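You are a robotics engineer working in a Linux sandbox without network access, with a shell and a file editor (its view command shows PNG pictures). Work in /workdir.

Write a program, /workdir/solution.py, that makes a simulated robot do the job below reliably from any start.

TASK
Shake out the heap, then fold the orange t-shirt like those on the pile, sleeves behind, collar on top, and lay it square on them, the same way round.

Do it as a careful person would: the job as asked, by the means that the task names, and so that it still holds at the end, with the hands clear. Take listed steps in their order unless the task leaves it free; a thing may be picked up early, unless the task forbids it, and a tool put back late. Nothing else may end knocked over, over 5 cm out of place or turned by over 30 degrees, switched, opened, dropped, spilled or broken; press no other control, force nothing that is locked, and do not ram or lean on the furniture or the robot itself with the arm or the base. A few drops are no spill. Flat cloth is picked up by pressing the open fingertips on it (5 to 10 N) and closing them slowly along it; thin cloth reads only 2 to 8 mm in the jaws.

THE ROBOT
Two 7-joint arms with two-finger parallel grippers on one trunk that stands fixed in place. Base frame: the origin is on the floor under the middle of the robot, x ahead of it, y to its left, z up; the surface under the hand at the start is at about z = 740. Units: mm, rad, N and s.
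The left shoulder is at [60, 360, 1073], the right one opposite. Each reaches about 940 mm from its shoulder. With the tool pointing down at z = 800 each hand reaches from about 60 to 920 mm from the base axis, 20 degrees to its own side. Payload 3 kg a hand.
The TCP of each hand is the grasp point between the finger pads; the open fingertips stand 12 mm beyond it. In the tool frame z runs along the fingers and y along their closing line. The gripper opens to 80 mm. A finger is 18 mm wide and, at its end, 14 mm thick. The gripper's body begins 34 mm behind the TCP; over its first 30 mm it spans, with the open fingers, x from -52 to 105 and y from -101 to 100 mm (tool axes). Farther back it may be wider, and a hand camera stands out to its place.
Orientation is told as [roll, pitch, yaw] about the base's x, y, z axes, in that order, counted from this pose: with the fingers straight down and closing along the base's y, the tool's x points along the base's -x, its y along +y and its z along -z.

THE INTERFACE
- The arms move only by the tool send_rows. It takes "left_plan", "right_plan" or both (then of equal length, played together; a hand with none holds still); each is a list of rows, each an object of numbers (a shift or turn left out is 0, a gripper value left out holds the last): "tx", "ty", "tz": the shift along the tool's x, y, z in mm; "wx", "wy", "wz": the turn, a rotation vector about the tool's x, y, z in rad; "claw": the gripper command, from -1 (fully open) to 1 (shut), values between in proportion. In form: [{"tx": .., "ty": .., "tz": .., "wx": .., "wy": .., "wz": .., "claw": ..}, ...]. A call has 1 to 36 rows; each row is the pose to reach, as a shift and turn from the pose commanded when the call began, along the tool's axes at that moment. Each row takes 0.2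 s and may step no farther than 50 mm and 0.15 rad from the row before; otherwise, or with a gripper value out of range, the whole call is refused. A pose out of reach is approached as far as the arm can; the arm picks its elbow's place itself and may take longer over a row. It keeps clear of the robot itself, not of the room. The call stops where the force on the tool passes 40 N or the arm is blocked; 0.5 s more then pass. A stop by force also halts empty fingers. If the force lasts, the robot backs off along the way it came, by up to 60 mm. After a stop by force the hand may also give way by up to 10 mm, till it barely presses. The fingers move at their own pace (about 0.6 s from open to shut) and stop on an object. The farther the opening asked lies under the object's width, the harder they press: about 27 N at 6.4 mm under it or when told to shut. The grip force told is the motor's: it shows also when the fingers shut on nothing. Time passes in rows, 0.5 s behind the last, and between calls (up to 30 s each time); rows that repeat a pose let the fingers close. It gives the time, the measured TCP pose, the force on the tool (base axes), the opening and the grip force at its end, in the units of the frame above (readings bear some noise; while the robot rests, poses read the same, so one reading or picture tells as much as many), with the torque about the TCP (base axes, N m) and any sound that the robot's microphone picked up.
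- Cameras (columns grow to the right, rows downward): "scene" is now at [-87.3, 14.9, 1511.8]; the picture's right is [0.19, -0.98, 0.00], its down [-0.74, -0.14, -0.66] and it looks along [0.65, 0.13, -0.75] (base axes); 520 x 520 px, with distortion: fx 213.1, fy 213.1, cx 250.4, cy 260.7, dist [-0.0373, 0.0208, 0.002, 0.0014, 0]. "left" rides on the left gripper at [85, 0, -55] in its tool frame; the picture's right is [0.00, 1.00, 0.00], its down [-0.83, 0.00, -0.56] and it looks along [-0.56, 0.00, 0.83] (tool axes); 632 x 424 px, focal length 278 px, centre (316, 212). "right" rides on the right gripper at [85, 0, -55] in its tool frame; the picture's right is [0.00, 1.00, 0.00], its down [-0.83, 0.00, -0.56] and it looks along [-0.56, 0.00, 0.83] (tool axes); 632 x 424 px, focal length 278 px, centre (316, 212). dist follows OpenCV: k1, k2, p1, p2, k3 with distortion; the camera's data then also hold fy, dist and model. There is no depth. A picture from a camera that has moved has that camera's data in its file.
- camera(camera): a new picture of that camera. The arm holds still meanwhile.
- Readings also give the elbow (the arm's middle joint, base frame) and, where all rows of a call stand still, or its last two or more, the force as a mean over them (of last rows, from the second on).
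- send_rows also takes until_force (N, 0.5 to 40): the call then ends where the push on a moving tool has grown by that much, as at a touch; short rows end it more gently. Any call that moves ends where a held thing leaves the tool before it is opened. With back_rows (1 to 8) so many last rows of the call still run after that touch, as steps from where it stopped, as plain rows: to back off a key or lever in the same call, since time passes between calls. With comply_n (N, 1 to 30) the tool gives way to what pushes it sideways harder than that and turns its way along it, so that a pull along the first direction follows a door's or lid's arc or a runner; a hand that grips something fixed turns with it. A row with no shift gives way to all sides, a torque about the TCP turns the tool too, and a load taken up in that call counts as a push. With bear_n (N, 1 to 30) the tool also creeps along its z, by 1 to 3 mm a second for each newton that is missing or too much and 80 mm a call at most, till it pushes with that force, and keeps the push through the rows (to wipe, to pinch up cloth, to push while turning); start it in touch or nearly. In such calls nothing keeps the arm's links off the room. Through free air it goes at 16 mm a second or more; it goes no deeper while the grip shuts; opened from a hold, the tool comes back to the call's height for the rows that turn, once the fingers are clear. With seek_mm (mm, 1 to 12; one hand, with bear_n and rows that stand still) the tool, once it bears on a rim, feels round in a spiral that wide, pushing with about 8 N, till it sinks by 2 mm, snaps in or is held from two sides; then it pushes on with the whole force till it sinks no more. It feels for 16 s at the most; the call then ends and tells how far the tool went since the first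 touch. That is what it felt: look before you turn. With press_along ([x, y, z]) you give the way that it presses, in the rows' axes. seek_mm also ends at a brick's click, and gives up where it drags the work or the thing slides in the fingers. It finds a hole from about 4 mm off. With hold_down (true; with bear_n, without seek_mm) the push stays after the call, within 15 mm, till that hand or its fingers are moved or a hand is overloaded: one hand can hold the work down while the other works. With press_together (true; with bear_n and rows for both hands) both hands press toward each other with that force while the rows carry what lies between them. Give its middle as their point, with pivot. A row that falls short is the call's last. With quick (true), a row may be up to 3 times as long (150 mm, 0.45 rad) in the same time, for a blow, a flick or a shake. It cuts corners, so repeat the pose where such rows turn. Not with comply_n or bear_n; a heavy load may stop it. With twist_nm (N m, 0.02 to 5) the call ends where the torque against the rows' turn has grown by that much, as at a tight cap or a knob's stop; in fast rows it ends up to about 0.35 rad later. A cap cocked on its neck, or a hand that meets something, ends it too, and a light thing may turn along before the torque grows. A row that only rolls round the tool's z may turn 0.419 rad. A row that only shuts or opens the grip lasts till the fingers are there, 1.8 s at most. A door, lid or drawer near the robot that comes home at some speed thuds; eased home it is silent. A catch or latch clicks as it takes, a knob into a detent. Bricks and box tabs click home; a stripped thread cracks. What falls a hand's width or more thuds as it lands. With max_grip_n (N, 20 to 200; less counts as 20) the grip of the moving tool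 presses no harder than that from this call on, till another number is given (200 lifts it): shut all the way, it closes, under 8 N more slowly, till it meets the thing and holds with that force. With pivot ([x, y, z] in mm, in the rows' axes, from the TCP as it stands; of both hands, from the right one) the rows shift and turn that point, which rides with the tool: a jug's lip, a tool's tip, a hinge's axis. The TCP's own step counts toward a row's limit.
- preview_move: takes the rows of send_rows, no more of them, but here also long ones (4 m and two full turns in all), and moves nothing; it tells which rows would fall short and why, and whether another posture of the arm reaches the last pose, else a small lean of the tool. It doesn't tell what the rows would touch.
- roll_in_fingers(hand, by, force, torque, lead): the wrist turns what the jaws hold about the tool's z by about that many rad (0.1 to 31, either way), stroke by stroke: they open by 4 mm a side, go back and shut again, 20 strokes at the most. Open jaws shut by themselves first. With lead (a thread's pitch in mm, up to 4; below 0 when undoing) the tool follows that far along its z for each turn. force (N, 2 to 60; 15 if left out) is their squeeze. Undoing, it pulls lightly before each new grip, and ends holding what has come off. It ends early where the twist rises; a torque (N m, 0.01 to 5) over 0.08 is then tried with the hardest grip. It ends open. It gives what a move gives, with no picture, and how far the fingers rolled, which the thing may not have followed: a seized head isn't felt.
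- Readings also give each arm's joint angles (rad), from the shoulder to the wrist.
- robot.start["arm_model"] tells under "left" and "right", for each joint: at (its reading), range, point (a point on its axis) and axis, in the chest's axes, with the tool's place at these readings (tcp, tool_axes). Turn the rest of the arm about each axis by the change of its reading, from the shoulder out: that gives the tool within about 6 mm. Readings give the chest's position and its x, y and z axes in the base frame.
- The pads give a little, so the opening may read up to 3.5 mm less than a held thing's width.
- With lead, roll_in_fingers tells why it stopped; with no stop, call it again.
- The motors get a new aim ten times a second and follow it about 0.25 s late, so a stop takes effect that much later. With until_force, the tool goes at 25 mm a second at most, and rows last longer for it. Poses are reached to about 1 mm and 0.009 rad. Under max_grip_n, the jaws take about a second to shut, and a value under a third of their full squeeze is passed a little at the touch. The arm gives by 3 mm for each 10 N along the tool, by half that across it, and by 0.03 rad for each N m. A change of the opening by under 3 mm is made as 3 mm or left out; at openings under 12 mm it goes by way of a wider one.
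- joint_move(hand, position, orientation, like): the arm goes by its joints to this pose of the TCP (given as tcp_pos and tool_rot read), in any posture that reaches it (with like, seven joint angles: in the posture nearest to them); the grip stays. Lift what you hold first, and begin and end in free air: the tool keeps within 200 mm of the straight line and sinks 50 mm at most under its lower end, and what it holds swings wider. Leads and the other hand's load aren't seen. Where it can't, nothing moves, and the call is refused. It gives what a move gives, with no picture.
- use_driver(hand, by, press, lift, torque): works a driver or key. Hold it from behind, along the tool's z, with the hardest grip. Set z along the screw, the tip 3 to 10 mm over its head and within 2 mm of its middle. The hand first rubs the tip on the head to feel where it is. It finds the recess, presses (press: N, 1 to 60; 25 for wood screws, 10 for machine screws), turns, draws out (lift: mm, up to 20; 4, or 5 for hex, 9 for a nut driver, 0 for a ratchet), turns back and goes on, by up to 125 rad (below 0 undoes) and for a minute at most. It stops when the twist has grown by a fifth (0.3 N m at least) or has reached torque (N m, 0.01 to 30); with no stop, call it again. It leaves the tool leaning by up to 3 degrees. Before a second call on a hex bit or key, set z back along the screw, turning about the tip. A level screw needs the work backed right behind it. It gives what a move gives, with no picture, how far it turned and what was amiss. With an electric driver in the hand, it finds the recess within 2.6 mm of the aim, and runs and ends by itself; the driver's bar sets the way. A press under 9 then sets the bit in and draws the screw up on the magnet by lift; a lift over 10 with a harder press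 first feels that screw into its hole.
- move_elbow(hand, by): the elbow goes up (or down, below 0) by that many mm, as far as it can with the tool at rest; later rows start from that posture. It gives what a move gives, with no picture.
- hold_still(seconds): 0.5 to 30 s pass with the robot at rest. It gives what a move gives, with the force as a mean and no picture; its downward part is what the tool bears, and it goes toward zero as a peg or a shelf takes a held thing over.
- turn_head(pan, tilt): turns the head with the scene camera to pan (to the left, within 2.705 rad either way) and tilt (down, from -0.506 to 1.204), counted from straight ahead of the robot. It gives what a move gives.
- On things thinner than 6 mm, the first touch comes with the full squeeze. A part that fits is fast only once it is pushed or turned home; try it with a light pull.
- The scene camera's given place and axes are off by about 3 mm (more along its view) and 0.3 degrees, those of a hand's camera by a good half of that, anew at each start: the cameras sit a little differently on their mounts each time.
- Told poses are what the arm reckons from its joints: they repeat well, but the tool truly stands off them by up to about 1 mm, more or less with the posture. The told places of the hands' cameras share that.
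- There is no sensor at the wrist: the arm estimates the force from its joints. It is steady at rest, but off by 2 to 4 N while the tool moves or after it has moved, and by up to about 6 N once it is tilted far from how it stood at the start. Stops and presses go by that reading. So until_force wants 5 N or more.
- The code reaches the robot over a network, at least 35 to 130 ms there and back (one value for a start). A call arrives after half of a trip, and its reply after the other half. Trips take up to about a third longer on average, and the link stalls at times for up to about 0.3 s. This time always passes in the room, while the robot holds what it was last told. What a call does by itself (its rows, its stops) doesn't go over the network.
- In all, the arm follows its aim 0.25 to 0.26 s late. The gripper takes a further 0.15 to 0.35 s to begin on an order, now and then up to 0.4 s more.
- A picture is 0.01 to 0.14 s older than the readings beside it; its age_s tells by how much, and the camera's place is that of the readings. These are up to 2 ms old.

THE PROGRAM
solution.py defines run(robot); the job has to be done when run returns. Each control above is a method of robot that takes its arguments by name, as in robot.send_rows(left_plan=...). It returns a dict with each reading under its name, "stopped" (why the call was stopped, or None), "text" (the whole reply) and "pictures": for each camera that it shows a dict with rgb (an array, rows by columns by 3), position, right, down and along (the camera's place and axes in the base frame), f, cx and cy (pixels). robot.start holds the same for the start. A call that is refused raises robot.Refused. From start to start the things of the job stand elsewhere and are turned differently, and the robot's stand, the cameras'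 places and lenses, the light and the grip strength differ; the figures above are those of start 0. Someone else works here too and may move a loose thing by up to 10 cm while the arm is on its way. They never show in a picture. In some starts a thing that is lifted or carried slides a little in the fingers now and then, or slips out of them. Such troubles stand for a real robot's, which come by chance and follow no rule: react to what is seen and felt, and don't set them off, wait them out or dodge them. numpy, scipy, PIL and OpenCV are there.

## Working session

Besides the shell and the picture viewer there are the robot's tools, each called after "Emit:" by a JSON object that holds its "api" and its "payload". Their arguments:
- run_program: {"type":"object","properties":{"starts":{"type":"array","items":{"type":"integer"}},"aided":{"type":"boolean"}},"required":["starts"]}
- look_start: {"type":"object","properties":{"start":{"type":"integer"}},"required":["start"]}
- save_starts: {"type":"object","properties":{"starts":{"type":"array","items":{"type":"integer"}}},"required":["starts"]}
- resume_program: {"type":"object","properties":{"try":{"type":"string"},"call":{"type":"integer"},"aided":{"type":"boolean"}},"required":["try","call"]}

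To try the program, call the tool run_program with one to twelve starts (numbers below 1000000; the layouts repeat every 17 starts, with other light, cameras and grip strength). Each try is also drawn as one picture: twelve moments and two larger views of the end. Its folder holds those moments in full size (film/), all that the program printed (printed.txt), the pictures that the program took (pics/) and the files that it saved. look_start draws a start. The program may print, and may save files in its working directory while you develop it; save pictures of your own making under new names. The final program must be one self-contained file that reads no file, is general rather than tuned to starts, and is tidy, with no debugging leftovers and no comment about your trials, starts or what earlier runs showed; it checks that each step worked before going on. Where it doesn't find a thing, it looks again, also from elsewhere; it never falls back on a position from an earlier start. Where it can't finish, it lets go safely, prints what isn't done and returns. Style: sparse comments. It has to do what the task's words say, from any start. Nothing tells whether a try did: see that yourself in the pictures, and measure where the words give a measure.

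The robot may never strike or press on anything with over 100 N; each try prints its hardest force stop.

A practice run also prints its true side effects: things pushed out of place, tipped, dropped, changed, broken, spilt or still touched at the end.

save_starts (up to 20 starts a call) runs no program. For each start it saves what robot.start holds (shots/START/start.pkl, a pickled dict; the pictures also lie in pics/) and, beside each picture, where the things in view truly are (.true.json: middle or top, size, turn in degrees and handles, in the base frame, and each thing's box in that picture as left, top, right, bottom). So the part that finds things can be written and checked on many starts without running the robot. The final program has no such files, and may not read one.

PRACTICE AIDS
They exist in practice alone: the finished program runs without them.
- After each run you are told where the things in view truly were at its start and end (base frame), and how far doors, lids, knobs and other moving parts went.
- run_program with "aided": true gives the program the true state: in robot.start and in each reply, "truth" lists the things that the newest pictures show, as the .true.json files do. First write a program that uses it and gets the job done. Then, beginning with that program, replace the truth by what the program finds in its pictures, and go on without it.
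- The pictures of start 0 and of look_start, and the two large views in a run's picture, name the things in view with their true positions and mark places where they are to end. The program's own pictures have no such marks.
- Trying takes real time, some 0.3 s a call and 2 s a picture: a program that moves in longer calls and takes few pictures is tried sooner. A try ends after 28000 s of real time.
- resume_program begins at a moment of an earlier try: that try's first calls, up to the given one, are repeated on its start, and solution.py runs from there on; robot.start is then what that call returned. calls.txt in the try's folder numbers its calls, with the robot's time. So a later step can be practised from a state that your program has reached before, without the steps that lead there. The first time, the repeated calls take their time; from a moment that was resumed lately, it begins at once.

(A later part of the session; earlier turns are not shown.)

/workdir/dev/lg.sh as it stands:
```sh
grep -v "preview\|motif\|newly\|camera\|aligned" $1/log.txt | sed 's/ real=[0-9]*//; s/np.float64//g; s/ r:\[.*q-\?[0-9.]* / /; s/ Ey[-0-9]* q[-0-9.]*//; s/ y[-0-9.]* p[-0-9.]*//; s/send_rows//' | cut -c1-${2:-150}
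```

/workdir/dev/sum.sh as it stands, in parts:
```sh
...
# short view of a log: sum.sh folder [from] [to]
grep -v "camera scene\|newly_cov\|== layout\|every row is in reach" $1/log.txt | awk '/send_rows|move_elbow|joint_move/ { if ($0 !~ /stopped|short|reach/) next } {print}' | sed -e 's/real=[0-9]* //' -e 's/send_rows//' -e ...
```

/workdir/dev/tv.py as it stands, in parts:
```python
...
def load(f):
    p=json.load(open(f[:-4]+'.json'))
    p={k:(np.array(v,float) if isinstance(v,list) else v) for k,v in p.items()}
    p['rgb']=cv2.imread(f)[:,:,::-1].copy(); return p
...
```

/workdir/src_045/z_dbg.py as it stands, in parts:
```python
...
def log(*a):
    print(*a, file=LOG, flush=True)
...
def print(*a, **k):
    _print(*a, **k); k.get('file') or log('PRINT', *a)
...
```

```bash
cd /workdir; python3 - <<'E'
import glob,re
for run in sorted(glob.glob('runs/04[1-8]*')):
    try: L=open(run+'/log.txt').read().split('\n')
    except: continue
    step='';last={'l':0,'r':0}
    for l in L:
        if l.startswith('>>'): step=l[3:]
        for m in re.finditer(r' ([lr]):(\[.*?\]) y(\S+) p(\S+) w\S+ g\S+ Fz\S+ Ey(\S+) q(\S+)',l):
            q=float(m[6])
            if (abs(q)>0.75 and abs(last[m[1]])<=0.75) or (abs(q-last[m[1]])>0.5 and abs(q)>abs(last[m[1]]) and abs(q)>0.65): print(run[5:],int(run.split('start')[-1])%17,step,l.split()[0],m[0],'from',last[m[1]])
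            last[m[1]]=q
        if 'blocked' in l and 'PRINT' not in l: print('   BLOCKED',run,l[:30],l[-150:])
E
ls dev; cat runs/048_start259/calls.txt | sed -n 80,100p | cut -c1-200
```

```text
041_start170 0 fold_in_half 96  l:[416, 79, 849] y-1.59 p-0.30 w28.3 g0 Fz1 Ey340 q1.0 from 0.6
041_start170 0 turn_face_up 112  l:[484, 77, 1002] y-1.61 p-0.15 w6.6 g4 Fz-2 Ey308 q0.9 from 0.5
041_start170 0 turn_face_up 116  l:[441, 173, 850] y-1.87 p-0.15 w36.0 g0 Fz-0 Ey365 q1.0 from 0.5
041_start172 2 fold_in_half 99  l:[440, 54, 940] y-1.57 p-0.30 w80.0 g0 Fz0 Ey306 q0.9 from 0.7
041_start173 3 fold_in_half 96  l:[406, -4, 850] y-1.59 p-0.30 w28.1 g0 Fz1 Ey309 q0.8 from 0.5
041_start174 4 spread_by_tips 29  l:[524, 196, 940] y-1.27 p0.00 w79.7 g0 Fz-2 Ey338 q0.8 from 0.6
041_start174 4 fold_sides 67  l:[480, 301, 1060] y-0.00 p-0.00 w79.7 g0 Fz-2 Ey253 q0.8 from 0.6
041_start175 5 fold_in_half 100  l:[360, 221, 850] y-1.59 p-0.30 w27.7 g0 Fz-1 Ey309 q0.8 from 0.7
041_start175 5 fold_in_half 102  l:[479, 300, 1060] y0.00 p0.00 w79.8 g0 Fz-0 Ey193 q1.0 from 0.7
041_start176 6 fold_sides 54  l:[820, 182, 850] y-0.09 p-0.15 w32.2 g0 Fz0 Ey408 q1.0 from 0.2
   BLOCKED runs/041_start176 66 send_rows  t=128.9 real=911 468, -270, 1020] y-0.04 p-0.07 w79.9 g0 Fz-1 Ey-353 q0.1 stopped in row 7 (left hand): the arm was blocked; the commanded pose is now the measured one
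041_start179 9 fold_sides 55  l:[801, 202, 849] y0.01 p-0.14 w32.1 g0 Fz1 Ey411 q0.8 from 0.2
041_start179 9 fold_sides 65  l:[800, 71, 850] y0.01 p-0.15 w28.2 g0 Fz-1 Ey321 q0.8 from 0.7
041_start179 9 fold_sides 67  l:[533, 261, 1039] y0.00 p-0.03 w79.8 g0 Fz0 Ey475 q2.0 from 0.8
   BLOCKED runs/041_start179 67 send_rows  t=136.3 real=910 w79.8 g0 Fz0 Ey-360 q0.1 stopped in row 10 (left hand): the arm was blocked (forearm on something outside); the commanded pose is now the measured one
041_start179 9 let_go 69  l:[532, 260, 1040] y0.00 p-0.03 w44.7 g0 Fz-0 Ey379 q2.7 from 2.0
041_start179 9 fold_sides 146  l:[480, 300, 1059] y-0.00 p-0.01 w80.1 g0 Fz-1 Ey237 q0.8 from 0.7
041_start179 9 fold_in_half 177  l:[454, 111, 850] y-1.57 p-0.30 w28.2 g0 Fz-0 Ey358 q0.9 from 0.6
041_start179 9 turn_face_up 193  l:[512, 111, 1003] y-1.57 p-0.15 w6.9 g15 Fz-1 Ey316 q0.9 from 0.5
041_start181 11 fold_in_half 95  l:[400, 56, 849] y-1.55 p-0.30 w27.5 g0 Fz0 Ey331 q0.9 from 0.6
041_start181 11 turn_face_up 111  l:[459, 57, 1002] y-1.49 p-0.15 w8.1 g14 Fz1 Ey304 q0.8 from 0.5
041_start185 15 fold_sides 67  l:[510, 272, 1047] y-0.01 p-0.02 w80.1 g0 Fz1 Ey478 q2.1 from 0.7
   BLOCKED runs/041_start185 67 send_rows  t=137.1 real=101 79.6 g0 Fz-2 Ey-340 q0.2 stopped in row 10 (left hand): the arm was blocked (forearm on something outside); the commanded pose is now the measured one
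042_start171 1 fold_in_half 101  l:[479, 300, 1060] y-0.00 p-0.00 w79.5 g0 Fz1 Ey243 q0.8 from 0.6
042_start171 1 turn_face_up 119  l:[402, 258, 850] y-1.87 p-0.15 w35.8 g0 Fz-1 Ey523 q1.5 from 0.4
042_start172 2 spread_by_hem 88  l:[573, 124, 1256] y-1.57 p0.00 w3.9 g21 Fz-1 Ey329 q0.9 from 0.4
042_start174 4 fold_sides 56  l:[816, 157, 851] y0.28 p-0.15 w32.3 g0 Fz-2 Ey361 q0.7 from 0.1
042_start174 4 fold_sides 67  l:[821, 33, 940] y0.27 p-0.19 w80.0 g0 Fz-1 Ey269 q0.8 from 0.7
042_start177 7 fold_in_half 104  l:[327, -21, 850] y-1.59 p-0.30 w28.2 g0 Fz-1 Ey282 q0.8 from 0.5
042_start178 8 fold_in_half 120  l:[409, 74, 849] y-1.56 p-0.30 w27.6 g0 Fz0 Ey322 q0.9 from 0.6
042_start180 10 fold_in_half 107  l:[422, 60, 940] y-1.56 p-0.30 w80.0 g0 Fz-2 Ey304 q0.8 from 0.7
042_start186 16 fold_in_half 103  l:[418, 42, 941] y-1.57 p-0.30 w80.0 g0 Fz-1 Ey305 q0.8 from 0.7
043_start204 0 fold_in_half 186  l:[404, 70, 850] y-1.59 p-0.29 w27.8 g0 Fz1 Ey320 q0.9 from 0.5
043_start205 1 fold_in_half 102  l:[480, 300, 1061] y-0.01 p0.00 w79.7 g0 Fz-1 Ey255 q0.8 from 0.6
043_start206 2 fold_in_half 102  r:[403, -98, 849] y1.56 p-0.30 w28.4 g0 Fz0 Ey-318 q0.9 from 0.6
043_start208 4 fold_in_half 103  r:[470, -53, 940] y1.40 p-0.42 w79.4 g0 Fz0 Ey-313 q0.8 from 0.7
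043_start208 4 spread_by_hem 246  l:[780, 152, 871] y-2.75 p0.00 w35.3 g0 Fz1 Ey404 q1.1 from 0.2
043_start211 7 fold_in_half 106  l:[349, -12, 940] y-1.58 p-0.31 w79.8 g0 Fz-0 Ey297 q0.8 from 0.7
043_start213 9 fold_sides 56  l:[805, 197, 850] y0.02 p-0.15 w31.9 g0 Fz-2 Ey396 q0.8 from 0.2
043_start214 10 fold_in_half 107  l:[414, 61, 940] y-1.57 p-0.29 w79.5 g0 Fz-0 Ey304 q0.8 from 0.7
043_start218 14 fold_in_half 99  l:[405, 148, 849] y-1.58 p-0.30 w27.6 g0 Fz1 Ey322 q0.8 from 0.6
043_start218 14 fold_in_half 101  l:[480, 298, 1060] y0.00 p0.01 w80.0 g0 Fz1 Ey223 q0.9 from 0.7
043_start218 14 spread_by_hem 255  r:[522, -48, 1256] y1.57 p0.00 w3.1 g38 Fz0 Ey-314 q0.9 from 0.6
043_start220 16 fold_in_half 101  l:[408, 59, 941] y-1.55 p-0.30 w80.0 g0 Fz0 Ey304 q0.8 from 0.7
044_start221 0 fold_in_half 104  l:[404, 58, 941] y-1.54 p-0.30 w79.7 g0 Fz-1 Ey302 q0.8 from 0.7
044_start222 1 fold_in_half 102  l:[481, 300, 1059] y-0.00 p0.00 w79.6 g0 Fz-0 Ey247 q0.8 from 0.6
044_start222 1 draw 175  l:[556, 517, 854] y-0.31 p-0.00 w4.0 g29 Fz-1 Ey342 q-0.7 from 0.2
044_start226 5 fold_sides 82  l:[433, 403, 941] y-0.33 p-0.30 w79.9 g0 Fz1 Ey559 q1.9 from 0.3
044_start226 5 fold_in_half 104  l:[480, 300, 1059] y0.00 p0.00 w79.9 g0 Fz1 Ey199 q1.0 from 0.5
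044_start226 5 draw 138  l:[568, 637, 850] y0.37 p-0.00 w6.7 g16 Fz-0 Ey357 q-0.7 from 0.1
044_start232 11 fold_in_half 103  l:[405, 68, 849] y-1.57 p-0.30 w28.2 g0 Fz-2 Ey322 q0.9 from 0.5
044_start235 14 fold_in_half 100  l:[400, 153, 849] y-1.54 p-0.29 w27.8 g0 Fz-1 Ey318 q0.8 from 0.6
044_start235 14 fold_in_half 102  l:[480, 299, 1060] y-0.00 p0.00 w80.0 g0 Fz0 Ey229 q0.9 from 0.7
045_start239 1 fold_in_half 96  l:[364, 119, 778] y-1.56 p-0.30 w3.4 g30 Fz1 Ey331 q0.8 from 0.3
045_start239 1 fold_in_half 98  l:[335, 119, 850] y-1.56 p-0.29 w28.5 g0 Fz-0 Ey338 q1.9 from 0.8
045_start239 1 fold_in_half 99  l:[334, 119, 939] y-1.56 p-0.30 w80.0 g0 Fz-0 Ey450 q2.5 from 1.9
045_start239 1 draw 137  l:[567, 513, 852] y-0.31 p0.00 w5.3 g30 Fz2 Ey329 q-0.7 from 0.2
045_start240 2 fold_in_half 102  l:[482, 50, 940] y-1.55 p-0.30 w80.1 g0 Fz-1 Ey323 q0.9 from 0.7
045_start242 4 fold_sides 73  l:[804, 175, 851] y-0.00 p-0.00 w32.4 g0 Fz2 Ey361 q0.7 from 0.1
045_start242 4 fold_sides 85  l:[479, 300, 1060] y-0.00 p-0.01 w80.1 g0 Fz2 Ey238 q0.8 from 0.6
045_start242 4 fold_in_half 102  l:[520, 87, 850] y-1.57 p-0.30 w27.6 g0 Fz2 Ey360 q0.8 from 0.5
045_start243 5 fold_in_half 100  l:[481, 300, 1060] y0.00 p0.00 w80.0 g0 Fz0 Ey216 q0.9 from 0.7
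045_start244 6 fold_sides 72  l:[803, 195, 849] y-0.01 p-0.15 w31.8 g0 Fz0 Ey402 q0.8 from 0.2
045_start244 6 fold_sides 83  l:[801, 50, 939] y-0.00 p-0.15 w79.8 g0 Fz-1 Ey304 q0.8 from 0.7
045_start244 6 fold_in_half 102  l:[513, 111, 940] y-1.57 p-0.30 w79.8 g0 Fz-0 Ey335 q0.9 from 0.7
045_start246 8 fold_in_half 103  l:[484, 70, 940] y-1.56 p-0.30 w79.8 g0 Fz1 Ey323 q0.9 from 0.7
045_start247 9 fold_sides 110  l:[818, 163, 851] y-0.09 p-0.15 w31.7 g0 Fz-0 Ey380 q0.8 from 0.2
045_start247 9 fold_sides 117  l:[813, 132, 788] y-0.09 p-0.14 w2.6 g26 Fz-1 Ey352 q0.8 from 0.7
045_start247 9 fold_sides 120  l:[801, 18, 850] y-0.09 p-0.15 w28.7 g0 Fz-1 Ey278 q0.8 from 0.7
045_start247 9 fold_in_half 139  l:[530, 104, 940] y-1.66 p-0.30 w79.9 g0 Fz-2 Ey347 q0.9 from 0.7
045_start252 14 fold_in_half 97  l:[432, 152, 849] y-1.58 p-0.30 w27.9 g0 Fz-1 Ey334 q0.8 from 0.6
045_start253 15 fold_sides 73  l:[812, 173, 851] y-0.00 p0.00 w32.0 g0 Fz1 Ey356 q0.7 from 0.1
045_start253 15 fold_sides 85  l:[480, 300, 1062] y-0.01 p-0.01 w79.7 g0 Fz-1 Ey227 q0.9 from 0.6
045_start253 15 fold_in_half 100  l:[520, 87, 850] y-1.58 p-0.30 w28.2 g0 Fz-1 Ey361 q0.8 from 0.6
048_start256 1 fold_in_half 97  l:[376, 138, 778] y-1.54 p-0.30 w4.8 g5 Fz2 Ey328 q0.8 from 0.5
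048_start256 1 draw 136  l:[562, 501, 852] y-0.32 p0.00 w7.8 g21 Fz1 Ey328 q-0.7 from 0.2
048_start259 4 fold_sides 73  l:[807, 162, 849] y-0.02 p0.00 w31.7 g0 Fz2 Ey364 q0.9 from 0.1
048_start259 4 fold_sides 85  l:[555, 232, 1032] y-0.01 p-0.03 w80.1 g0 Fz2 Ey478 q1.8 from 0.8
   BLOCKED runs/048_start259 85 send_rows  t=170.6 real=979 w79.8 g0 Fz1 Ey-349 q0.1 stopped in row 10 (left hand): the arm was blocked (forearm on something outside); the commanded pose is now the measured one
   BLOCKED runs/048_start259 91 send_rows  t=178.4 real=986 w79.8 g0 Fz-1 Ey-351 q0.1 stopped in row 3 (left hand): the arm was blocked (forearm on something outside); the commanded pose is now the measured one
048_start260 5 spread_by_tips 69  l:[444, 360, 858] y-1.57 p0.00 w39.6 g0 Fz-0 Ey369 q-0.8 from -0.5
048_start263 8 fold_sides 71  l:[818, 145, 852] y-0.10 p-0.15 w31.6 g0 Fz-0 Ey367 q0.8 from 0.1
048_start263 8 fold_sides 81  l:[799, -5, 850] y-0.10 p-0.15 w28.4 g0 Fz-1 Ey253 q0.8 from 0.7
048_start263 8 fold_in_half 100  l:[492, 81, 850] y-1.66 p-0.42 w28.4 g0 Fz1 Ey370 q0.9 from 0.7
048_start263 8 turn_face_up 116  l:[542, 72, 1001] y-1.64 p-0.15 w7.4 g22 Fz-2 Ey338 q0.9 from 0.6
048_start266 11 fold_in_half 103  l:[397, 57, 850] y-1.57 p-0.30 w28.3 g0 Fz-2 Ey312 q0.8 from 0.5
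048_start280 8 fold_sides 71  l:[808, 154, 850] y-0.09 p-0.15 w31.6 g0 Fz-2 Ey380 q0.8 from 0.0
048_start280 8 fold_sides 81  l:[791, 8, 850] y-0.10 p-0.14 w27.6 g0 Fz0 Ey276 q0.8 from 0.7
048_start280 8 fold_in_half 99  l:[488, 97, 848] y-1.66 p-0.30 w27.8 g0 Fz-2 Ey351 q0.8 from 0.5
after.py
base.py
cap.py
carry.sh
crop.py
dbg.py
e1.py
e10.py
e11.py
e12.py
e13.py
e14.py
e15.py
e16.py
e2.py
e3.py
e4.py
e5.py
e6.py
e7.py
e8.py
e9.py
edges.py
edges2.py
elb.py
ends.py
fin.py
folds.sh
half.py
jar.py
l5.py
lay2.py
lays.py
lg.sh
mkx.py
mont.py
o1.py
o2.py
o3.py
o4.py
o5.py
off.py
one.py
pk.py
room.py
side.py
sides.py
states.py
steps.py
steps2.py
strip.py
sum.sh
t1.py
t2.py
t3.py
t4.py
tints.py
tints2.py
tv.py
v.py
warm.py
x1.py
x2.py
x3.py
x4.py
x5.py
x6.py
x_stereo.py
y1.py
y2.py
80 155.1 s send_rows
81 156.3 s send_rows
82 158.0 s send_rows
83 159.2 s send_rows
84 160.7 s send_rows
85 162.8 s send_rows
86 164.0 s send_rows
87 165.2 s send_rows
88 166.9 s send_rows
89 170.6 s send_rows
90 171.7 s send_rows
91 172.9 s move_elbow
92 173.7 s send_rows
93 174.4 s send_rows
94 175.8 s send_rows
95 178.4 s send_rows
```

```bash
cd /workdir; for r in runs/04[58]*; do grep -B1 -A1 "move_elbow" $r/log.txt | grep -v "^==\|^>>" | sed -e 's/real=[0-9]* //' -e 's/ r:.*//' -e "s/{'hand.*}//" | cut -c1-120 | sed "s|^|${r:9} |"; done | head -70; grep -h -B1 "joint_move" runs/048*/log.txt | sed -e 's/real=[0-9]* //' | cut -c1-170 | head -20; cat dev/elb.py | head -40
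```

```text
start239 64 send_rows  t=130.5 l:[401, 56, 850] y-0.00 p-0.29 w27.9 g0 Fz0 Ey294 q0.4
start239 65 move_elbow  t=131.5 l:[401, 56, 850] y-0.00 p-0.29 w27.9 g0 Fz1 Ey294 q0.4
start239 66 send_rows  t=133.4 l:[400, 277, 941] y0.00 p-0.29 w79.7 g0 Fz1 Ey389 q-0.1
start240 41 send_rows {'bear_n': 7.0} t=84.3 l:[711, 160, 755] y-1.53 p0.00 w4.9 g4 Fz7 Ey315 q0.2
start240 42 move_elbow  t=85.2 l:[711, 160, 755] y-1.53 p0.00 w4.9 g4 Fz7 Ey315 q0.2
start240 43 send_rows  t=87.1 l:[656, 148, 960] y-1.56 p-0.00 w4.9 g4 Fz-0 Ey329 q0.4
start240 --
start240 122 send_rows  t=231.0 l:[626, 27, 940] y-1.55 p-0.15 w80.1 g0 Fz-1 Ey313 q0.5
start240 123 move_elbow  t=232.2 l:[626, 26, 940] y-1.56 p-0.15 w80.1 g0 Fz-2 Ey291 q0.3
start240 124 send_rows  t=234.7 l:[559, 153, 995] y-0.84 p-0.08 w80.1 g0 Fz-2 Ey327 q0.2
start242 42 send_rows {'bear_n': 7.0} t=91.5 l:[745, 181, 755] y-1.59 p0.00 w2.4 g40 Fz7 Ey323 q0.2
start242 43 move_elbow  t=92.4 l:[745, 181, 755] y-1.59 p0.00 w2.4 g40 Fz7 Ey323 q0.2
start242 44 send_rows  t=94.5 l:[686, 174, 959] y-1.57 p0.00 w2.4 g40 Fz1 Ey337 q0.4
start242 --
start242 103 send_rows  t=207.1 l:[519, 87, 940] y-1.57 p-0.30 w79.8 g0 Fz2 Ey350 q1.0
start242 104 move_elbow  t=208.0 l:[519, 87, 940] y-1.57 p-0.30 w79.8 g0 Fz2 Ey350 q1.0
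start242 105 send_rows  t=209.8 l:[502, 186, 996] y-0.84 p-0.17 w79.8 g0 Fz2 Ey276 q1.0
start242 --
start242 125 send_rows  t=242.3 l:[652, 13, 941] y-1.42 p-0.15 w79.8 g0 Fz0 Ey305 q0.5
start242 126 move_elbow  t=243.4 l:[653, 13, 941] y-1.42 p-0.16 w79.8 g0 Fz1 Ey291 q0.4
start242 127 send_rows  t=245.2 l:[578, 137, 993] y-0.81 p-0.09 w79.8 g0 Fz2 Ey324 q0.3
start244 41 send_rows {'bear_n': 7.0} t=75.4 l:[760, 176, 755] y-1.69 p-0.00 w3.1 g38 Fz8 Ey322 q0.3
start244 42 move_elbow  t=76.5 l:[760, 176, 755] y-1.69 p-0.00 w3.1 g38 Fz8 Ey285 q0.0
start244 43 send_rows  t=78.4 l:[692, 176, 958] y-1.62 p0.00 w3.1 g38 Fz-1 Ey305 q0.0
start244 --
start244 83 send_rows  t=153.5 l:[801, 50, 939] y-0.00 p-0.15 w79.8 g0 Fz-1 Ey304 q0.8
start244 84 move_elbow  t=155.0 l:[800, 48, 939] y-0.00 p-0.15 w79.8 g0 Fz-1 Ey259 q0.2
start244 85 send_rows  t=157.5 l:[610, 200, 1013] y-0.01 p-0.06 w79.8 g0 Fz-0 Ey335 q0.3
start244 --
start244 118 send_rows  t=211.4 l:[764, 172, 1003] y-1.57 p-0.15 w6.3 g30 Fz0 Ey350 q0.4
start244 119 move_elbow  t=212.5 l:[764, 172, 1003] y-1.57 p-0.15 w6.3 g30 Fz-0 Ey327 q0.2
start244 120 send_rows  t=214.6 l:[678, 172, 874] y-1.58 p-0.15 w6.3 g31 Fz2 Ey343 q0.3
start244 121 move_elbow  t=215.4 l:[678, 172, 874] y-1.58 p-0.15 w6.3 g30 Fz2 Ey343 q0.3
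start244 122 send_rows  t=217.3 l:[571, 172, 768] y-1.58 p-0.15 w6.6 g31 Fz5 Ey338 q0.3
start245 42 send_rows {'bear_n': 7.0} t=81.1 l:[599, 100, 755] y-1.56 p-0.01 w5.2 g4 Fz7 Ey279 q0.2
start245 43 move_elbow  t=82.0 l:[599, 100, 755] y-1.56 p-0.01 w5.2 g4 Fz7 Ey279 q0.2
start245 44 send_rows  t=83.7 l:[539, 91, 959] y-1.56 p0.01 w4.3 g3 Fz-3 Ey310 q0.3
start245 --
start245 51 send_rows  t=99.0 l:[680, 77, 940] y-1.57 p-0.00 w79.5 g0 Fz-2 Ey301 q0.3
start245 52 move_elbow  t=99.8 l:[680, 77, 940] y-1.57 p-0.00 w79.5 g0 Fz-2 Ey301 q0.3
start245 53 send_rows  t=101.7 l:[586, 179, 995] y-0.85 p0.00 w79.5 g0 Fz-1 Ey330 q0.3
start245 --
start245 69 send_rows  t=125.5 l:[383, -65, 850] y0.02 p-0.30 w28.1 g0 Fz-1 Ey234 q0.2
start245 70 move_elbow  t=126.5 l:[383, -65, 850] y0.02 p-0.30 w28.1 g0 Fz-1 Ey234 q0.2
start245 71 send_rows  t=129.0 l:[384, 160, 940] y0.02 p-0.30 w79.6 g0 Fz-0 Ey374 q0.0
start245 --
start245 101 send_rows  t=176.8 l:[635, 4, 806] y-1.55 p-0.30 w4.6 g5 Fz1 Ey285 q0.4
start245 102 move_elbow  t=177.8 l:[636, 3, 806] y-1.55 p-0.30 w4.6 g4 Fz-0 Ey257 q0.2
start245 103 send_rows  t=179.8 l:[510, 0, 902] y-1.55 p-0.30 w4.6 g4 Fz-1 Ey281 q0.3
start246 39 send_rows {'bear_n': 7.0} t=85.9 l:[732, 157, 755] y-1.58 p-0.00 w7.1 g4 Fz8 Ey315 q0.3
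start246 40 move_elbow  t=86.8 l:[732, 157, 755] y-1.58 p-0.00 w7.1 g3 Fz8 Ey315 q0.3
start246 41 send_rows  t=89.3 l:[668, 152, 959] y-1.58 p0.00 w3.2 g29 Fz1 Ey331 q0.4
start246 --
start246 123 send_rows  t=227.2 l:[650, -2, 940] y-1.41 p-0.15 w79.8 g0 Fz2 Ey293 q0.5
start246 124 move_elbow  t=228.3 l:[650, -2, 941] y-1.42 p-0.15 w79.8 g0 Fz2 Ey269 q0.2
start246 125 send_rows  t=230.3 l:[578, 128, 992] y-0.81 p-0.08 w79.8 g0 Fz1 Ey316 q0.1
start247 41 send_rows {'bear_n': 7.0} t=75.0 l:[748, 213, 755] y-1.52 p0.00 w3.3 g26 Fz7 Ey335 q0.2
start247 42 move_elbow  t=75.9 l:[748, 213, 755] y-1.52 p0.00 w3.3 g26 Fz7 Ey335 q0.2
start247 43 send_rows  t=78.4 l:[712, 202, 924] y-1.59 p0.00 w3.3 g26 Fz-1 Ey344 q0.3
start247 --
start247 121 send_rows  t=237.3 l:[801, 20, 940] y-0.09 p-0.15 w79.9 g0 Fz-1 Ey278 q0.8
start247 122 move_elbow  t=239.0 l:[800, 20, 940] y-0.09 p-0.15 w79.9 g0 Fz-1 Ey241 q0.2
start247 123 send_rows  t=241.5 l:[627, 171, 1006] y-0.05 p-0.07 w79.9 g0 Fz-2 Ey323 q0.2
start247 --
start247 159 send_rows  t=304.6 l:[654, 28, 940] y-1.47 p-0.15 w79.5 g0 Fz-1 Ey308 q0.5
start247 160 move_elbow  t=305.7 l:[654, 28, 940] y-1.47 p-0.15 w79.5 g0 Fz-1 Ey287 q0.3
start247 161 send_rows  t=307.5 l:[580, 145, 992] y-0.84 p-0.09 w79.5 g0 Fz-2 Ey323 q0.2
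start248 42 send_rows {'bear_n': 7.0} t=87.2 l:[684, 140, 754] y-1.56 p-0.01 w6.0 g3 Fz8 Ey311 q0.3
start248 43 move_elbow  t=88.4 l:[684, 140, 755] y-1.56 p-0.01 w6.0 g3 Fz9 Ey265 q-0.0
start248 44 send_rows  t=91.0 l:[620, 131, 958] y-1.57 p0.01 w3.9 g23 Fz-0 Ey296 q0.0
67 send_rows  t=139.7 l:[481, 300, 1060] y0.00 p-0.00 w80.2 g0 Fz0 Ey399 q-0.3 r:[439, -340, 1080] y-0.00 p0.01 w79.8 g0 Fz-0 Ey-388 q-0.1 
68 joint_move {'hand': 'left'} t=141.0 l:[482, 301, 1059] y-0.00 p-0.00 w80.2 g0 Fz0 Ey364 q0.0 r:[439, -340, 1080] y-0.00 p0.01 w79.8 g0 Fz-0 Ey-388 q-0.1 
--
102 send_rows  t=198.9 l:[481, 300, 1060] y-0.00 p-0.00 w79.4 g0 Fz0 Ey282 q0.6 r:[440, -340, 1080] y0.00 p0.00 w80.2 g0 Fz-1 Ey-297 q0.4 
103 joint_move {'hand': 'left'} t=200.8 l:[481, 300, 1060] y-0.00 p0.00 w79.4 g0 Fz-0 Ey364 q0.0 r:[441, -340, 1080] y0.00 p0.00 w80.2 g0 Fz-0 Ey-297 q0.4 
104 joint_move {'hand': 'right'} t=203.0 l:[482, 300, 1060] y-0.00 p-0.00 w79.4 g0 Fz-0 Ey364 q0.0 r:[441, -340, 1080] y-0.00 p0.00 w80.2 g0 Fz-1 Ey-364 q0.0 
--
122 send_rows  t=236.4 l:[482, 300, 1060] y0.00 p0.01 w79.4 g0 Fz-0 Ey280 q0.6 r:[440, -341, 1081] y0.00 p-0.01 w80.2 g0 Fz-2 Ey-376 q-0.1 
123 joint_move {'hand': 'left'} t=238.3 l:[482, 300, 1059] y0.00 p0.01 w79.4 g0 Fz-0 Ey363 q0.0 r:[440, -340, 1081] y0.00 p-0.01 w80.2 g0 Fz-1 Ey-376 q-0.1 
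--
30 send_rows  t=60.7 l:[480, 300, 1060] y0.00 p-0.00 w80.1 g0 Fz-2 Ey358 q0.1 r:[441, -340, 1080] y-0.00 p0.00 w80.1 g0 Fz0 Ey-420 q-0.3 
31 joint_move {'hand': 'right'} t=62.0 l:[480, 299, 1060] y-0.00 p-0.00 w80.1 g0 Fz-1 Ey358 q0.1 r:[442, -340, 1080] y0.00 p0.00 w80.1 g0 Fz1 Ey-364 q0.0 
--
49 send_rows  t=107.8 l:[480, 298, 1060] y0.01 p0.00 w80.1 g0 Fz-1 Ey342 q0.2 r:[439, -339, 1080] y0.00 p-0.00 w80.1 g0 Fz1 Ey-355 q0.1 
50 joint_move {'hand': 'left'} t=108.9 l:[480, 298, 1060] y0.00 p0.00 w80.1 g0 Fz-1 Ey364 q0.0 r:[439, -339, 1081] y0.00 p-0.00 w80.1 g0 Fz1 Ey-355 q0.1 
--
66 send_rows  t=136.5 l:[481, 300, 1060] y0.00 p-0.00 w79.8 g0 Fz1 Ey465 q-0.7 r:[441, -340, 1082] y0.00 p0.00 w80.1 g0 Fz1 Ey-370 q-0.0 
67 joint_move {'hand': 'left'} t=138.7 l:[481, 301, 1060] y-0.00 p-0.01 w79.8 g0 Fz1 Ey351 q0.1 r:[441, -340, 1082] y0.00 p0.00 w80.1 g0 Fz2 Ey-370 q-0.0 
--
101 send_rows  t=192.4 l:[481, 299, 1061] y-0.00 p-0.00 w79.8 g0 Fz0 Ey200 q1.0 r:[441, -340, 1081] y0.00 p0.00 w79.8 g0 Fz0 Ey-291 q0.4 
import sys,re,numpy as np
DY={0:0,1:50,2:-50,3:-50,4:0,5:200,6:0,7:-50,8:0,9:0,10:-50,11:0,12:0,13:-50,14:50,15:0,16:-50}
for run in sys.argv[1:]:
    wall=610+DY[int(run.split('start')[-1])%17]; step=''; rows=[]
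    for l in open(run+'/log.txt'):
        if l.startswith('>>'): step=l.split()[1]
        m=re.search(r'^(\d+) (\w+) .*l:\[(-?\d+), (-?\d+), (\d+)\] y(\S+).*?Ey(-?\d+) q(\S+)',l)
        if m: rows.append((wall-int(m[7]),m[1],m[2],step,m[3],m[4],m[5],'d',int(np.hypot(int(m[3])-60,int(m[4])-360)),'yaw',m[6],'Ey',m[7],'q',m[8]))
    for r in sorted(rows)[:3]:
        if r[0]<190 or int(r[-3])>420: print(run[5:],*r)
```

```bash
cd /workdir; python3 - <<'E'
import pickle,numpy as np
from scipy.spatial.transform import Rotation as R
from scipy.optimize import least_squares
s=pickle.load(open('shots/100/start.pkl','rb')); M=s['arm_model']
print(M['left'].keys() if isinstance(M['left'],dict) else M['left'])
print(s['left_joint angles'],s['right_joint angles'],s['left_tcp_pos'],s['chest position'])
E
grep -h "joint angles" -r runs/048_start263/*.txt | head -3; cat runs/048_start263/pics/005_left.json | head -c 600
```

```text
dict_keys(['at', 'range', 'point', 'axis', 'slides', 'tcp', 'tool_axes'])
[0.002, -0.113, 0.005, 2.334, 0.0, 0.92, 0.007] [0.372, 0.012, 0.073, 2.182, -0.002, 0.949, 0.447] [550.2, 356.1, 1022.6] [0.1, 0.0, 1073.1]cat: runs/048_start263/pics/005_left.json: No such file or directory
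```

```bash
cd /workdir; cat > dev/fk.py <<'E'
import pickle,numpy as np
from scipy.spatial.transform import Rotation as R
from scipy.optimize import least_squares
s=pickle.load(open('/workdir/shots/100/start.pkl','rb')); M=s['arm_model']; C=np.array(s['chest position'])
def fk(hand,q):
    m=M[hand]; Rm=np.eye(3); t=np.zeros(3); pts=[]
    for a,p,x,v in zip(m['at'],m['point'],m['axis'],q):
        p=np.array(p); r=R.from_rotvec(np.array(x)*(v-a)).as_matrix(); pts.append(Rm@p+t+C)
        t=Rm@(p-r@p)+t; Rm=Rm@r
    return Rm@np.array(m['tcp'])+t+C, Rm@np.array(m['tool_axes']).T, pts
def ik(hand,pos,rot,q3=0.0,q0=None):
    def f(q):
        p,r,_=fk(hand,q); return np.r_[(p-pos)/300,R.from_matrix(r@rot.T).as_rotvec(),q[2]-q3]
    return least_squares(f,M[hand]['at'] if q0 is None else q0).x
if __name__=='__main__':
    print(M['left']['range'])
    D=np.diag([-1.,1,-1])
    print(ik('left',np.array([480,300,1060]),D).round(2)); print(ik('right',np.array([440,-340,1080]),D).round(2))
E
python3 dev/fk.py
```

```text
[[-2.86234, 2.86234], [-1.72788, 1.72788], [-2.86234, 2.86234], [0.10472, 3.03687], [-2.86234, 2.86234], [-0.57596, 3.12414], [-3.64774, 2.07694]]
[ 0.14 -0.36  0.    2.48  0.    1.02  0.14]
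[ 0.05 -0.53 -0.    2.57  0.    1.1   0.05]
```

```bash
cd /workdir; for s in 263 280 265; do echo; grep -m1 "== layout" runs/048_start$s/log.txt; sed -e 's/real=[0-9]* //' -e 's/np.float64//g' runs/048_start$s/log.txt | awk '/>> fold_in_half/{f=1} />> press/{f=0} f' | grep -v "preview\|scene\|newly\|elbow\|joint_m" | cut -c1-190 | sed -e 's/ Fz[-0-9]* Ey[-0-9]* q[-0-9.]*//g' -e 's/send_rows//' | head -70 | grep -v "until_force\|bear_n"; done
```

```text
== layout (([819, -10], -0.1), 'edge', 447.0, 'wall', 579.0)
>> fold_in_half
== aligned (([827, -11], (-0.079)), 'ends', [-406, 0], {1: [79, 83, 86, 88, 86, 87, 85, 86, 86, 84, 85, 83, 82, 82, 82, 83, 85, 86, 86, -24], -1: [84, 84, 85, 85, 85, 86, 86, 85, 85, 85, 84,
== choose {'left': ([814, 54], [-1.65, -0.42], 32), 'right': ([804, -73], [1.49, -0.3], 73)}
90   t=177.1 l:[814, 56, 850] y-1.65 p-0.42 w32.2 g0 r:[803, -71, 850] y1.50 p-0.30 w32.2 g0 
92   t=178.5 l:[813, 54, 790] y-1.65 p-0.42 w32.2 g0 r:[804, -74, 790] y1.49 p-0.30 w32.2 g0 
97   t=186.5 l:[827, 52, 779] y-1.65 p-0.45 w6.3 g3 r:[817, -74, 780] y1.50 p-0.30 w4.1 g24 
98   t=190.0 l:[521, 78, 779] y-1.66 p-0.42 w6.4 g4 r:[511, -49, 779] y1.49 p-0.30 w4.1 g25 
99   t=191.2 l:[521, 78, 779] y-1.66 p-0.42 w28.4 g0 r:[511, -49, 778] y1.49 p-0.30 w28.1 g0 
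100   t=193.1 l:[492, 81, 850] y-1.66 p-0.42 w28.4 g0 r:[482, -47, 850] y1.49 p-0.30 w28.1 g0 
101   t=195.0 l:[492, 81, 940] y-1.65 p-0.42 w80.0 g0 r:[482, -48, 940] y1.49 p-0.30 w80.0 g0 
102   t=199.1 l:[479, 300, 1060] y-0.00 p-0.00 w80.0 g0 r:[441, -339, 1081] y0.01 p0.01 w80.0 g0 
>> stack
>> turn_face_up
105   t=205.4 l:[601, 10, 1180] y0.01 p0.35 w80.0 g0 r:[441, -340, 1080] y-0.00 p-0.00 w80.0 g0 
106 camera left own [[477, 44, 775], [467, -19, 765], [521, -31, 751], [527, 53, 752]] neck [439, 26, 743] open 0.27 top 790.0
== aligned (([662, 0], (-0.075)), 'ends', [-233, 0], {1: [87, 88, 88, 87, 85, 84, 84, 85, 85, 86, 66, 0, 0, 0, 0, 0, 0, 0, 0, 0], -1: [89, 87, 86, 86, 86, 85, 86, 84, 82, 81, 64, 0, 0, 0, 0,
== folded (([549, 9], (3.067)), [172, 227])
== choose {'left': ([649, 64], [-1.65, -0.15], 28), 'right': ([640, -61], [1.5, -0.15], 134)}
108   t=210.5 l:[649, 62, 849] y-1.65 p-0.15 w40.0 g0 r:[638, -61, 850] y1.49 p-0.16 w40.0 g0 
110   t=211.7 l:[649, 65, 794] y-1.65 p-0.15 w40.0 g0 r:[640, -61, 795] y1.50 p-0.15 w40.0 g0 
115   t=219.9 l:[616, 67, 804] y-1.64 p-0.15 w7.4 g22 r:[608, -59, 806] y1.50 p-0.15 w7.2 g22 
== landing (([750, -42], (0.15)), [-80, -360])
116   t=221.9 l:[542, 72, 1001] y-1.64 p-0.15 w7.4 g22 r:[532, -52, 1002] y1.49 p-0.14 w7.2 g21 
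117   t=225.1 l:[842, 34, 1002] y-1.42 p-0.26 w7.3 g23 r:[860, -87, 1002] y1.72 p-0.19 w7.1 g21 
118   t=228.0 l:[651, 6, 767] y-1.42 p-0.16 w7.4 g22 r:[671, -117, 767] y1.73 p-0.15 w7.2 g22 
119   t=229.2 l:[650, 7, 766] y-1.42 p-0.16 w36.3 g0 r:[670, -117, 766] y1.73 p-0.15 w36.2 g0 
120   t=230.3 l:[650, 6, 850] y-1.42 p-0.16 w36.4 g0 r:[670, -117, 850] y1.73 p-0.15 w36.2 g0 
121   t=232.0 l:[650, 6, 940] y-1.42 p-0.15 w80.0 g0 r:[670, -117, 940] y1.73 p-0.15 w80.0 g0 
123   t=235.2 l:[577, 132, 990] y-0.81 p-0.09 w80.0 g0 r:[571, -213, 999] y0.99 p-0.09 w80.0 g0 
124   t=238.1 l:[481, 300, 1061] y-0.00 p0.00 w80.0 g0 r:[441, -339, 1081] y-0.00 p-0.00 w80.0 g0 
125   t=240.8 l:[744, 326, 1067] y0.00 p0.25 w80.0 g0 r:[440, -340, 1080] y-0.00 p0.00 w80.0 g0 
126 camera left own [[795, 0, 746], [799, -79, 747], [788, -86, 762], [781, 13, 760]] neck [859, -13, 742] open 0.27 top 776.0
== motif ([1, 0], -2.879) 2
== measure_pile (([734, 326], 0.262), [185, 227, 779, -37])
127   t=244.3 l:[619, -39, 1204] y-0.00 p0.00 w80.0 g0 r:[439, -340, 1081] y0.01 p0.00 w80.0 g0 
128 camera left own [[795, 0, 746], [799, -79, 747], [788, -86, 762], [781, 13, 760]] neck [859, -13, 742] open 0.27 top 776.0
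== aligned (([643, -61], (3.295)), 'ends', [-227, 0], {1: [86, 85, 86, 86, 86, 87, 88, 87, 83, 82, 59, 0, 0, 0, 0, 0, 0, 0, 0, 0], -1: [83, 86, 85, 86, 87, 87, 88, 84, 86, 84, 63, 0, 0, 0, 0
== folded (([755, -43], (0.154)), [172, 227])
== motif ([-10, 6], -2.994) 2
== print_on (([745, -37], -2.994), 1320)
>> draw
== choose {'left': ([749, 26], [0.15, 0.0], 75)}
130   t=248.0 l:[748, 25, 850] y0.16 p0.00 w54.0 g0 r:[439, -340, 1080] y0.01 p0.00 w80.0 g0 
132   t=249.2 l:[750, 26, 798] y0.15 p-0.01 w54.0 g0 r:[439, -340, 1080] y0.01 p0.00 w80.0 g0 
137   t=257.5 l:[750, 11, 811] y0.15 p0.00 w9.8 g21 r:[439, -340, 1080] y0.01 p0.00 w80.0 g0 
138   t=262.4 l:[735, 353, 850] y0.26 p0.01 w9.2 g20 r:[439, -340, 1080] y0.01 p0.00 w80.0 g0 
139   t=263.8 l:[735, 353, 850] y0.26 p0.01 w45.2 g0 r:[439, -340, 1080] y0.01 p0.00 w80.0 g0 
140   t=265.6 l:[742, 297, 948] y0.26 p-0.00 w45.2 g0 r:[439, -340, 1080] y0.01 p0.00 w80.0 g0 

== layout (([819, 0], -0.1), 'edge', 442.0, 'wall', 585.0)
>> fold_in_half
== aligned (([819, 3], (-0.087)), 'ends', [-401, 0], {1: [78, 80, 82, 83, 85, 86, 86, 84, 84, 85, 83, 83, 83, 84, 84, 84, 84, 83, 81, -33], -1: [81, 79, 80, 84, 84, 85, 85, 85, 85, 85, 84, 8
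== choose {'left': ([805, 69], [-1.66, -0.3], 58), 'right': ([795, -59], [1.48, -0.3], 73)}
89   t=173.1 l:[806, 67, 850] y-1.66 p-0.30 w31.6 g0 r:[794, -56, 853] y1.49 p-0.30 w32.1 g0 
91   t=174.5 l:[806, 68, 790] y-1.66 p-0.30 w31.6 g0 r:[795, -59, 790] y1.48 p-0.30 w32.1 g0 
96   t=182.9 l:[821, 67, 778] y-1.66 p-0.31 w2.9 g23 r:[812, -60, 779] y1.48 p-0.30 w1.9 g20 
97   t=186.7 l:[519, 94, 779] y-1.66 p-0.30 w2.9 g23 r:[507, -34, 778] y1.48 p-0.30 w2.1 g21 
98   t=188.0 l:[519, 94, 779] y-1.66 p-0.30 w27.8 g0 r:[506, -34, 779] y1.48 p-0.29 w28.1 g0 
99   t=189.2 l:[488, 97, 848] y-1.66 p-0.30 w27.8 g0 r:[476, -32, 849] y1.48 p-0.29 w28.1 g0 
100   t=191.7 l:[490, 97, 941] y-1.66 p-0.31 w80.0 g0 r:[476, -32, 940] y1.48 p-0.30 w80.0 g0 
101   t=195.0 l:[479, 299, 1061] y0.00 p-0.01 w80.0 g0 r:[441, -340, 1080] y0.00 p0.00 w80.0 g0 
>> stack
>> turn_face_up
104   t=200.6 l:[594, 26, 1180] y0.00 p0.35 w80.0 g0 r:[440, -340, 1080] y0.00 p0.00 w80.0 g0 
105 camera left own [[469, 66, 756], [485, -19, 773], [496, -7, 751], [549, 62, 755]] neck [448, 37, 743] open 0.25 top 796.0
== aligned (([648, 19], (-0.063)), 'ends', [-215, 0], {1: [89, 88, 86, 87, 86, 87, 85, 86, 85, 64, 0, 0, 0, 0, 0, 0, 0, 0, 0, 0], -1: [90, 87, 86, 86, 85, 86, 85, 83, 82, 75, 0, 0, 0, 0, 0, 
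== folded (([534, 26], (3.079)), [172, 228])
== choose {'left': ([634, 83], [-1.63, -0.15], 18), 'right': ([626, -43], [1.51, -0.15], 137)}
107   t=205.0 l:[634, 83, 849] y-1.63 p-0.15 w40.0 g0 r:[628, -44, 849] y1.50 p-0.15 w40.0 g0 
109   t=206.2 l:[633, 82, 794] y-1.63 p-0.15 w40.0 g0 r:[626, -43, 794] y1.50 p-0.15 w40.0 g0 
114   t=214.1 l:[603, 85, 805] y-1.62 p-0.15 w8.2 g22 r:[594, -41, 803] y1.51 p-0.15 w8.2 g18 
== landing (([749, -48], (0.15)), [-80, -370])
115   t=216.0 l:[526, 90, 1002] y-1.64 p-0.15 w8.4 g22 r:[520, -36, 1003] y1.51 p-0.15 w8.2 g18 
116   t=219.0 l:[840, 30, 1002] y-1.42 p-0.26 w8.2 g21 r:[859, -94, 1003] y1.72 p-0.18 w8.2 g18 
117   t=222.0 l:[650, 0, 769] y-1.42 p-0.15 w8.2 g21 r:[667, -124, 767] y1.72 p-0.15 w8.2 g18 
118   t=224.9 l:[650, 0, 769] y-1.42 p-0.16 w36.1 g0 r:[668, -124, 766] y1.72 p-0.15 w36.1 g0 
119   t=226.8 l:[649, -1, 847] y-1.42 p-0.16 w36.3 g0 r:[667, -124, 850] y1.72 p-0.15 w36.1 g0 
120   t=228.5 l:[649, -1, 940] y-1.42 p-0.15 w79.6 g0 r:[668, -124, 940] y1.72 p-0.15 w80.0 g0 
122   t=231.6 l:[577, 129, 991] y-0.81 p-0.09 w79.6 g0 r:[570, -217, 1000] y0.98 p-0.09 w80.0 g0 
123   t=233.7 l:[481, 300, 1060] y-0.01 p0.00 w79.6 g0 r:[441, -341, 1080] y-0.01 p0.00 w80.0 g0 
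124   t=236.1 l:[755, 331, 1061] y0.00 p0.30 w79.6 g0 r:[440, -339, 1081] y0.01 p0.00 w80.0 g0 
125 camera left own [[799, 9, 749], [795, -86, 748], [800, -78, 760], [726, -9, 757]] neck [821, -23, 743] open 0.24 top 780.0
== motif ([0, 0], -2.869) 1
== measure_pile (([729, 331], 0.272), [186, 226, 780, -37])
126   t=238.9 l:[618, -40, 1207] y0.01 p0.01 w79.6 g0 r:[440, -339, 1080] y-0.00 p0.00 w80.0 g0 
127 camera left own [[799, 9, 749], [795, -86, 748], [800, -78, 760], [726, -9, 757]] neck [821, -23, 743] open 0.24 top 780.0
== aligned (([628, -66], (3.332)), 'ends', [-210, 0], {1: [85, 84, 84, 84, 87, 89, 91, 88, 82, 71, 0, 0, 0, 0, 0, 0, 0, 0, 0, 0], -1: [83, 84, 86, 86, 86, 88, 91, 89, 86, 59, 0, 0, 0, 0, 0, 
== folded (([730, -46], (0.19)), [172, 210])
== motif ([-13, -7], -2.9) 2
== print_on (([717, -53], -2.9), 1127)
>> draw
== choose {'left': ([722, 23], [0.19, 0.0], 75)}
129   t=242.1 l:[725, 22, 850] y0.18 p0.00 w53.5 g0 r:[440, -340, 1080] y-0.00 p0.00 w80.0 g0 
131   t=243.3 l:[722, 23, 798] y0.19 p-0.01 w53.5 g0 r:[440, -340, 1080] y-0.00 p0.00 w80.0 g0 
136   t=251.3 l:[723, 9, 814] y0.19 p0.01 w7.6 g19 r:[440, -340, 1080] y-0.00 p0.00 w80.0 g0 
137   t=256.2 l:[730, 357, 850] y0.27 p0.00 w7.5 g18 r:[440, -340, 1080] y-0.00 p0.00 w80.0 g0 
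138   t=257.4 l:[730, 357, 850] y0.27 p0.00 w44.5 g0 r:[440, -340, 1080] y-0.00 p0.00 w80.0 g0 
139   t=259.1 l:[737, 302, 951] y0.27 p-0.01 w44.5 g0 r:[440, -340, 1080] y-0.00 p0.00 w80.0 g0 

== layout (([830, -20], 0.0), 'edge', 393.0, 'wall', 539.0)
>> fold_in_half
== aligned (([828, -17], (0.027)), 'ends', [-416, 0], {1: [80, 79, 82, 82, 83, 83, 84, 84, 83, 83, 84, 82, 85, 84, 84, 87, 87, 86, 86, 71], -1: [80, 79, 81, 82, 82, 83, 84, 84, 85, 85, 84, 8
== choose {'left': ([809, 47], [-1.54, -0.3], 73), 'right': ([812, -81], [1.6, -0.3], 73)}
91   t=178.8 l:[808, 43, 849] y-1.55 p-0.30 w32.3 g0 r:[812, -83, 848] y1.59 p-0.30 w31.9 g0 
93   t=180.3 l:[808, 46, 789] y-1.54 p-0.30 w32.3 g0 r:[813, -82, 790] y1.59 p-0.30 w31.9 g0 
98   t=188.2 l:[767, 46, 806] y-1.54 p-0.29 w8.4 g13 r:[770, -82, 807] y1.60 p-0.30 w6.9 g7 
100   t=191.1 l:[637, 43, 906] y-1.54 p-0.30 w8.4 g14 r:[640, -87, 907] y1.60 p-0.30 w6.9 g8 
102   t=194.1 l:[506, 39, 829] y-1.55 p-0.30 w8.4 g14 r:[509, -89, 829] y1.59 p-0.30 w6.9 g8 
103   t=195.2 l:[479, 38, 778] y-1.55 p-0.30 w8.4 g14 r:[483, -90, 778] y1.60 p-0.29 w6.9 g7 
104   t=200.8 l:[479, 38, 778] y-1.54 p-0.30 w28.3 g0 r:[483, -90, 778] y1.60 p-0.29 w27.9 g0 
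105   t=202.8 l:[449, 37, 850] y-1.54 p-0.30 w28.3 g0 r:[454, -92, 849] y1.60 p-0.29 w27.9 g0 
106   t=204.6 l:[449, 37, 940] y-1.54 p-0.30 w80.0 g0 r:[453, -92, 940] y1.60 p-0.29 w80.0 g0 
107   t=208.5 l:[483, 300, 1061] y-0.01 p0.00 w80.0 g0 r:[441, -339, 1080] y0.00 p0.00 w80.0 g0 
>> stack
>> turn_face_up
110   t=215.0 l:[563, -24, 1180] y-0.00 p0.35 w80.0 g0 r:[440, -340, 1080] y0.00 p0.00 w80.0 g0 
111 camera left own [[410, -1, 742], [418, -55, 744], [504, -102, 754], [535, 13, 753]] neck [426, -23, 742] open 0.25 top 788.0
== aligned (([623, -26], (-0.006)), 'ends', [-210, 0], {1: [87, 87, 86, 86, 86, 86, 86, 86, 86, 62, 0, 0, 0, 0, 0, 0, 0, 0, 0, 0], -1: [87, 86, 86, 86, 86, 86, 86, 88, 84, 60, 0, 0, 0, 0, 0,
== folded (([518, -25], (3.135)), [172, 210])
== choose {'left': ([605, 37], [-1.58, -0.15], 70), 'right': ([605, -89], [1.56, -0.15], 137)}
113   t=220.1 l:[606, 36, 850] y-1.58 p-0.15 w39.9 g0 r:[605, -88, 851] y1.56 p-0.15 w39.9 g0 
115   t=221.6 l:[605, 38, 794] y-1.58 p-0.15 w39.9 g0 r:[605, -89, 794] y1.57 p-0.15 w39.9 g0 
120   t=229.7 l:[574, 38, 805] y-1.58 p-0.15 w6.5 g29 r:[572, -89, 804] y1.57 p-0.14 w8.6 g16 
== landing (([747, -39], (0.15)), [-70, -380])
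121   t=231.5 l:[498, 38, 1002] y-1.58 p-0.15 w6.5 g30 r:[498, -88, 1001] y1.56 p-0.15 w8.6 g15 
122   t=234.2 l:[838, 39, 1003] y-1.42 p-0.25 w6.3 g29 r:[857, -86, 1003] y1.72 p-0.20 w8.4 g15 
123   t=237.2 l:[649, 10, 769] y-1.42 p-0.15 w6.5 g30 r:[668, -115, 769] y1.73 p-0.15 w8.6 g16 
124   t=239.7 l:[650, 10, 770] y-1.42 p-0.15 w36.5 g0 r:[669, -115, 770] y1.72 p-0.15 w35.7 g0 
125   t=240.9 l:[648, 9, 845] y-1.42 p-0.15 w36.5 g0 r:[667, -115, 846] y1.72 p-0.15 w35.7 g0 
126   t=242.6 l:[648, 10, 940] y-1.42 p-0.15 w80.0 g0 r:[667, -115, 940] y1.72 p-0.15 w80.0 g0 
128   t=245.4 l:[576, 134, 991] y-0.81 p-0.09 w80.0 g0 r:[570, -212, 1000] y0.98 p-0.09 w80.0 g0 
129   t=247.6 l:[480, 300, 1062] y0.00 p0.00 w80.0 g0 r:[441, -340, 1081] y0.00 p0.00 w80.0 g0 
131   t=250.6 l:[734, 346, 1062] y0.00 p0.30 w80.0 g0 r:[440, -339, 1080] y-0.00 p0.00 w80.0 g0 
132 camera left own [[806, 15, 756], [817, -76, 746], [755, -114, 763], [717, -2, 754]] neck [825, -28, 742] open 0.23 top 777.0
== motif ([0, 0], -2.862) 1
== measure_pile (([707, 345], 0.28), [186, 227, 782, -37])
133   t=253.7 l:[617, -40, 1206] y0.00 p0.00 w80.0 g0 r:[439, -340, 1080] y-0.00 p0.00 w80.0 g0 
134 camera left own [[806, 15, 756], [817, -76, 746], [755, -114, 763], [717, -2, 754]] neck [825, -28, 742] open 0.23 top 777.0
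== aligned (([624, -57], (3.288)), 'ends', [-205, 0], {1: [85, 81, 82, 82, 85, 88, 87, 85, 82, 64, 0, 0, 0, 0, 0, 0, 0, 0, 0, 0], -1: [83, 82, 84, 84, 85, 86, 87, 85, 80, 67, 0, 0, 0, 0, 0, 
== folded (([725, -42], (0.147)), [169, 205])
== motif ([-21, 0], -3.009) 2
== print_on (([704, -41], -3.009), 1249)
>> draw
== choose {'left': ([720, 26], [0.15, 0.0], 75)}
136   t=257.0 l:[721, 26, 850] y0.15 p0.00 w54.0 g0 r:[440, -340, 1080] y-0.00 p0.00 w80.0 g0 
138   t=258.4 l:[720, 26, 798] y0.14 p-0.00 w54.0 g0 r:[440, -340, 1080] y-0.00 p0.00 w80.0 g0 
143   t=266.5 l:[721, 11, 813] y0.14 p0.00 w8.2 g16 r:[440, -340, 1080] y-0.00 p0.00 w80.0 g0 
144   t=271.6 l:[709, 369, 853] y0.27 p0.01 w7.6 g14 r:[440, -340, 1080] y-0.00 p0.00 w80.0 g0 
145   t=273.1 l:[709, 369, 853] y0.27 p0.01 w44.5 g0 r:[440, -340, 1080] y-0.00 p0.00 w80.0 g0 
146   t=275.0 l:[715, 316, 952] y0.28 p-0.01 w44.5 g0 r:[440, -340, 1080] y-0.00 p0.00 w80.0 g0 
```

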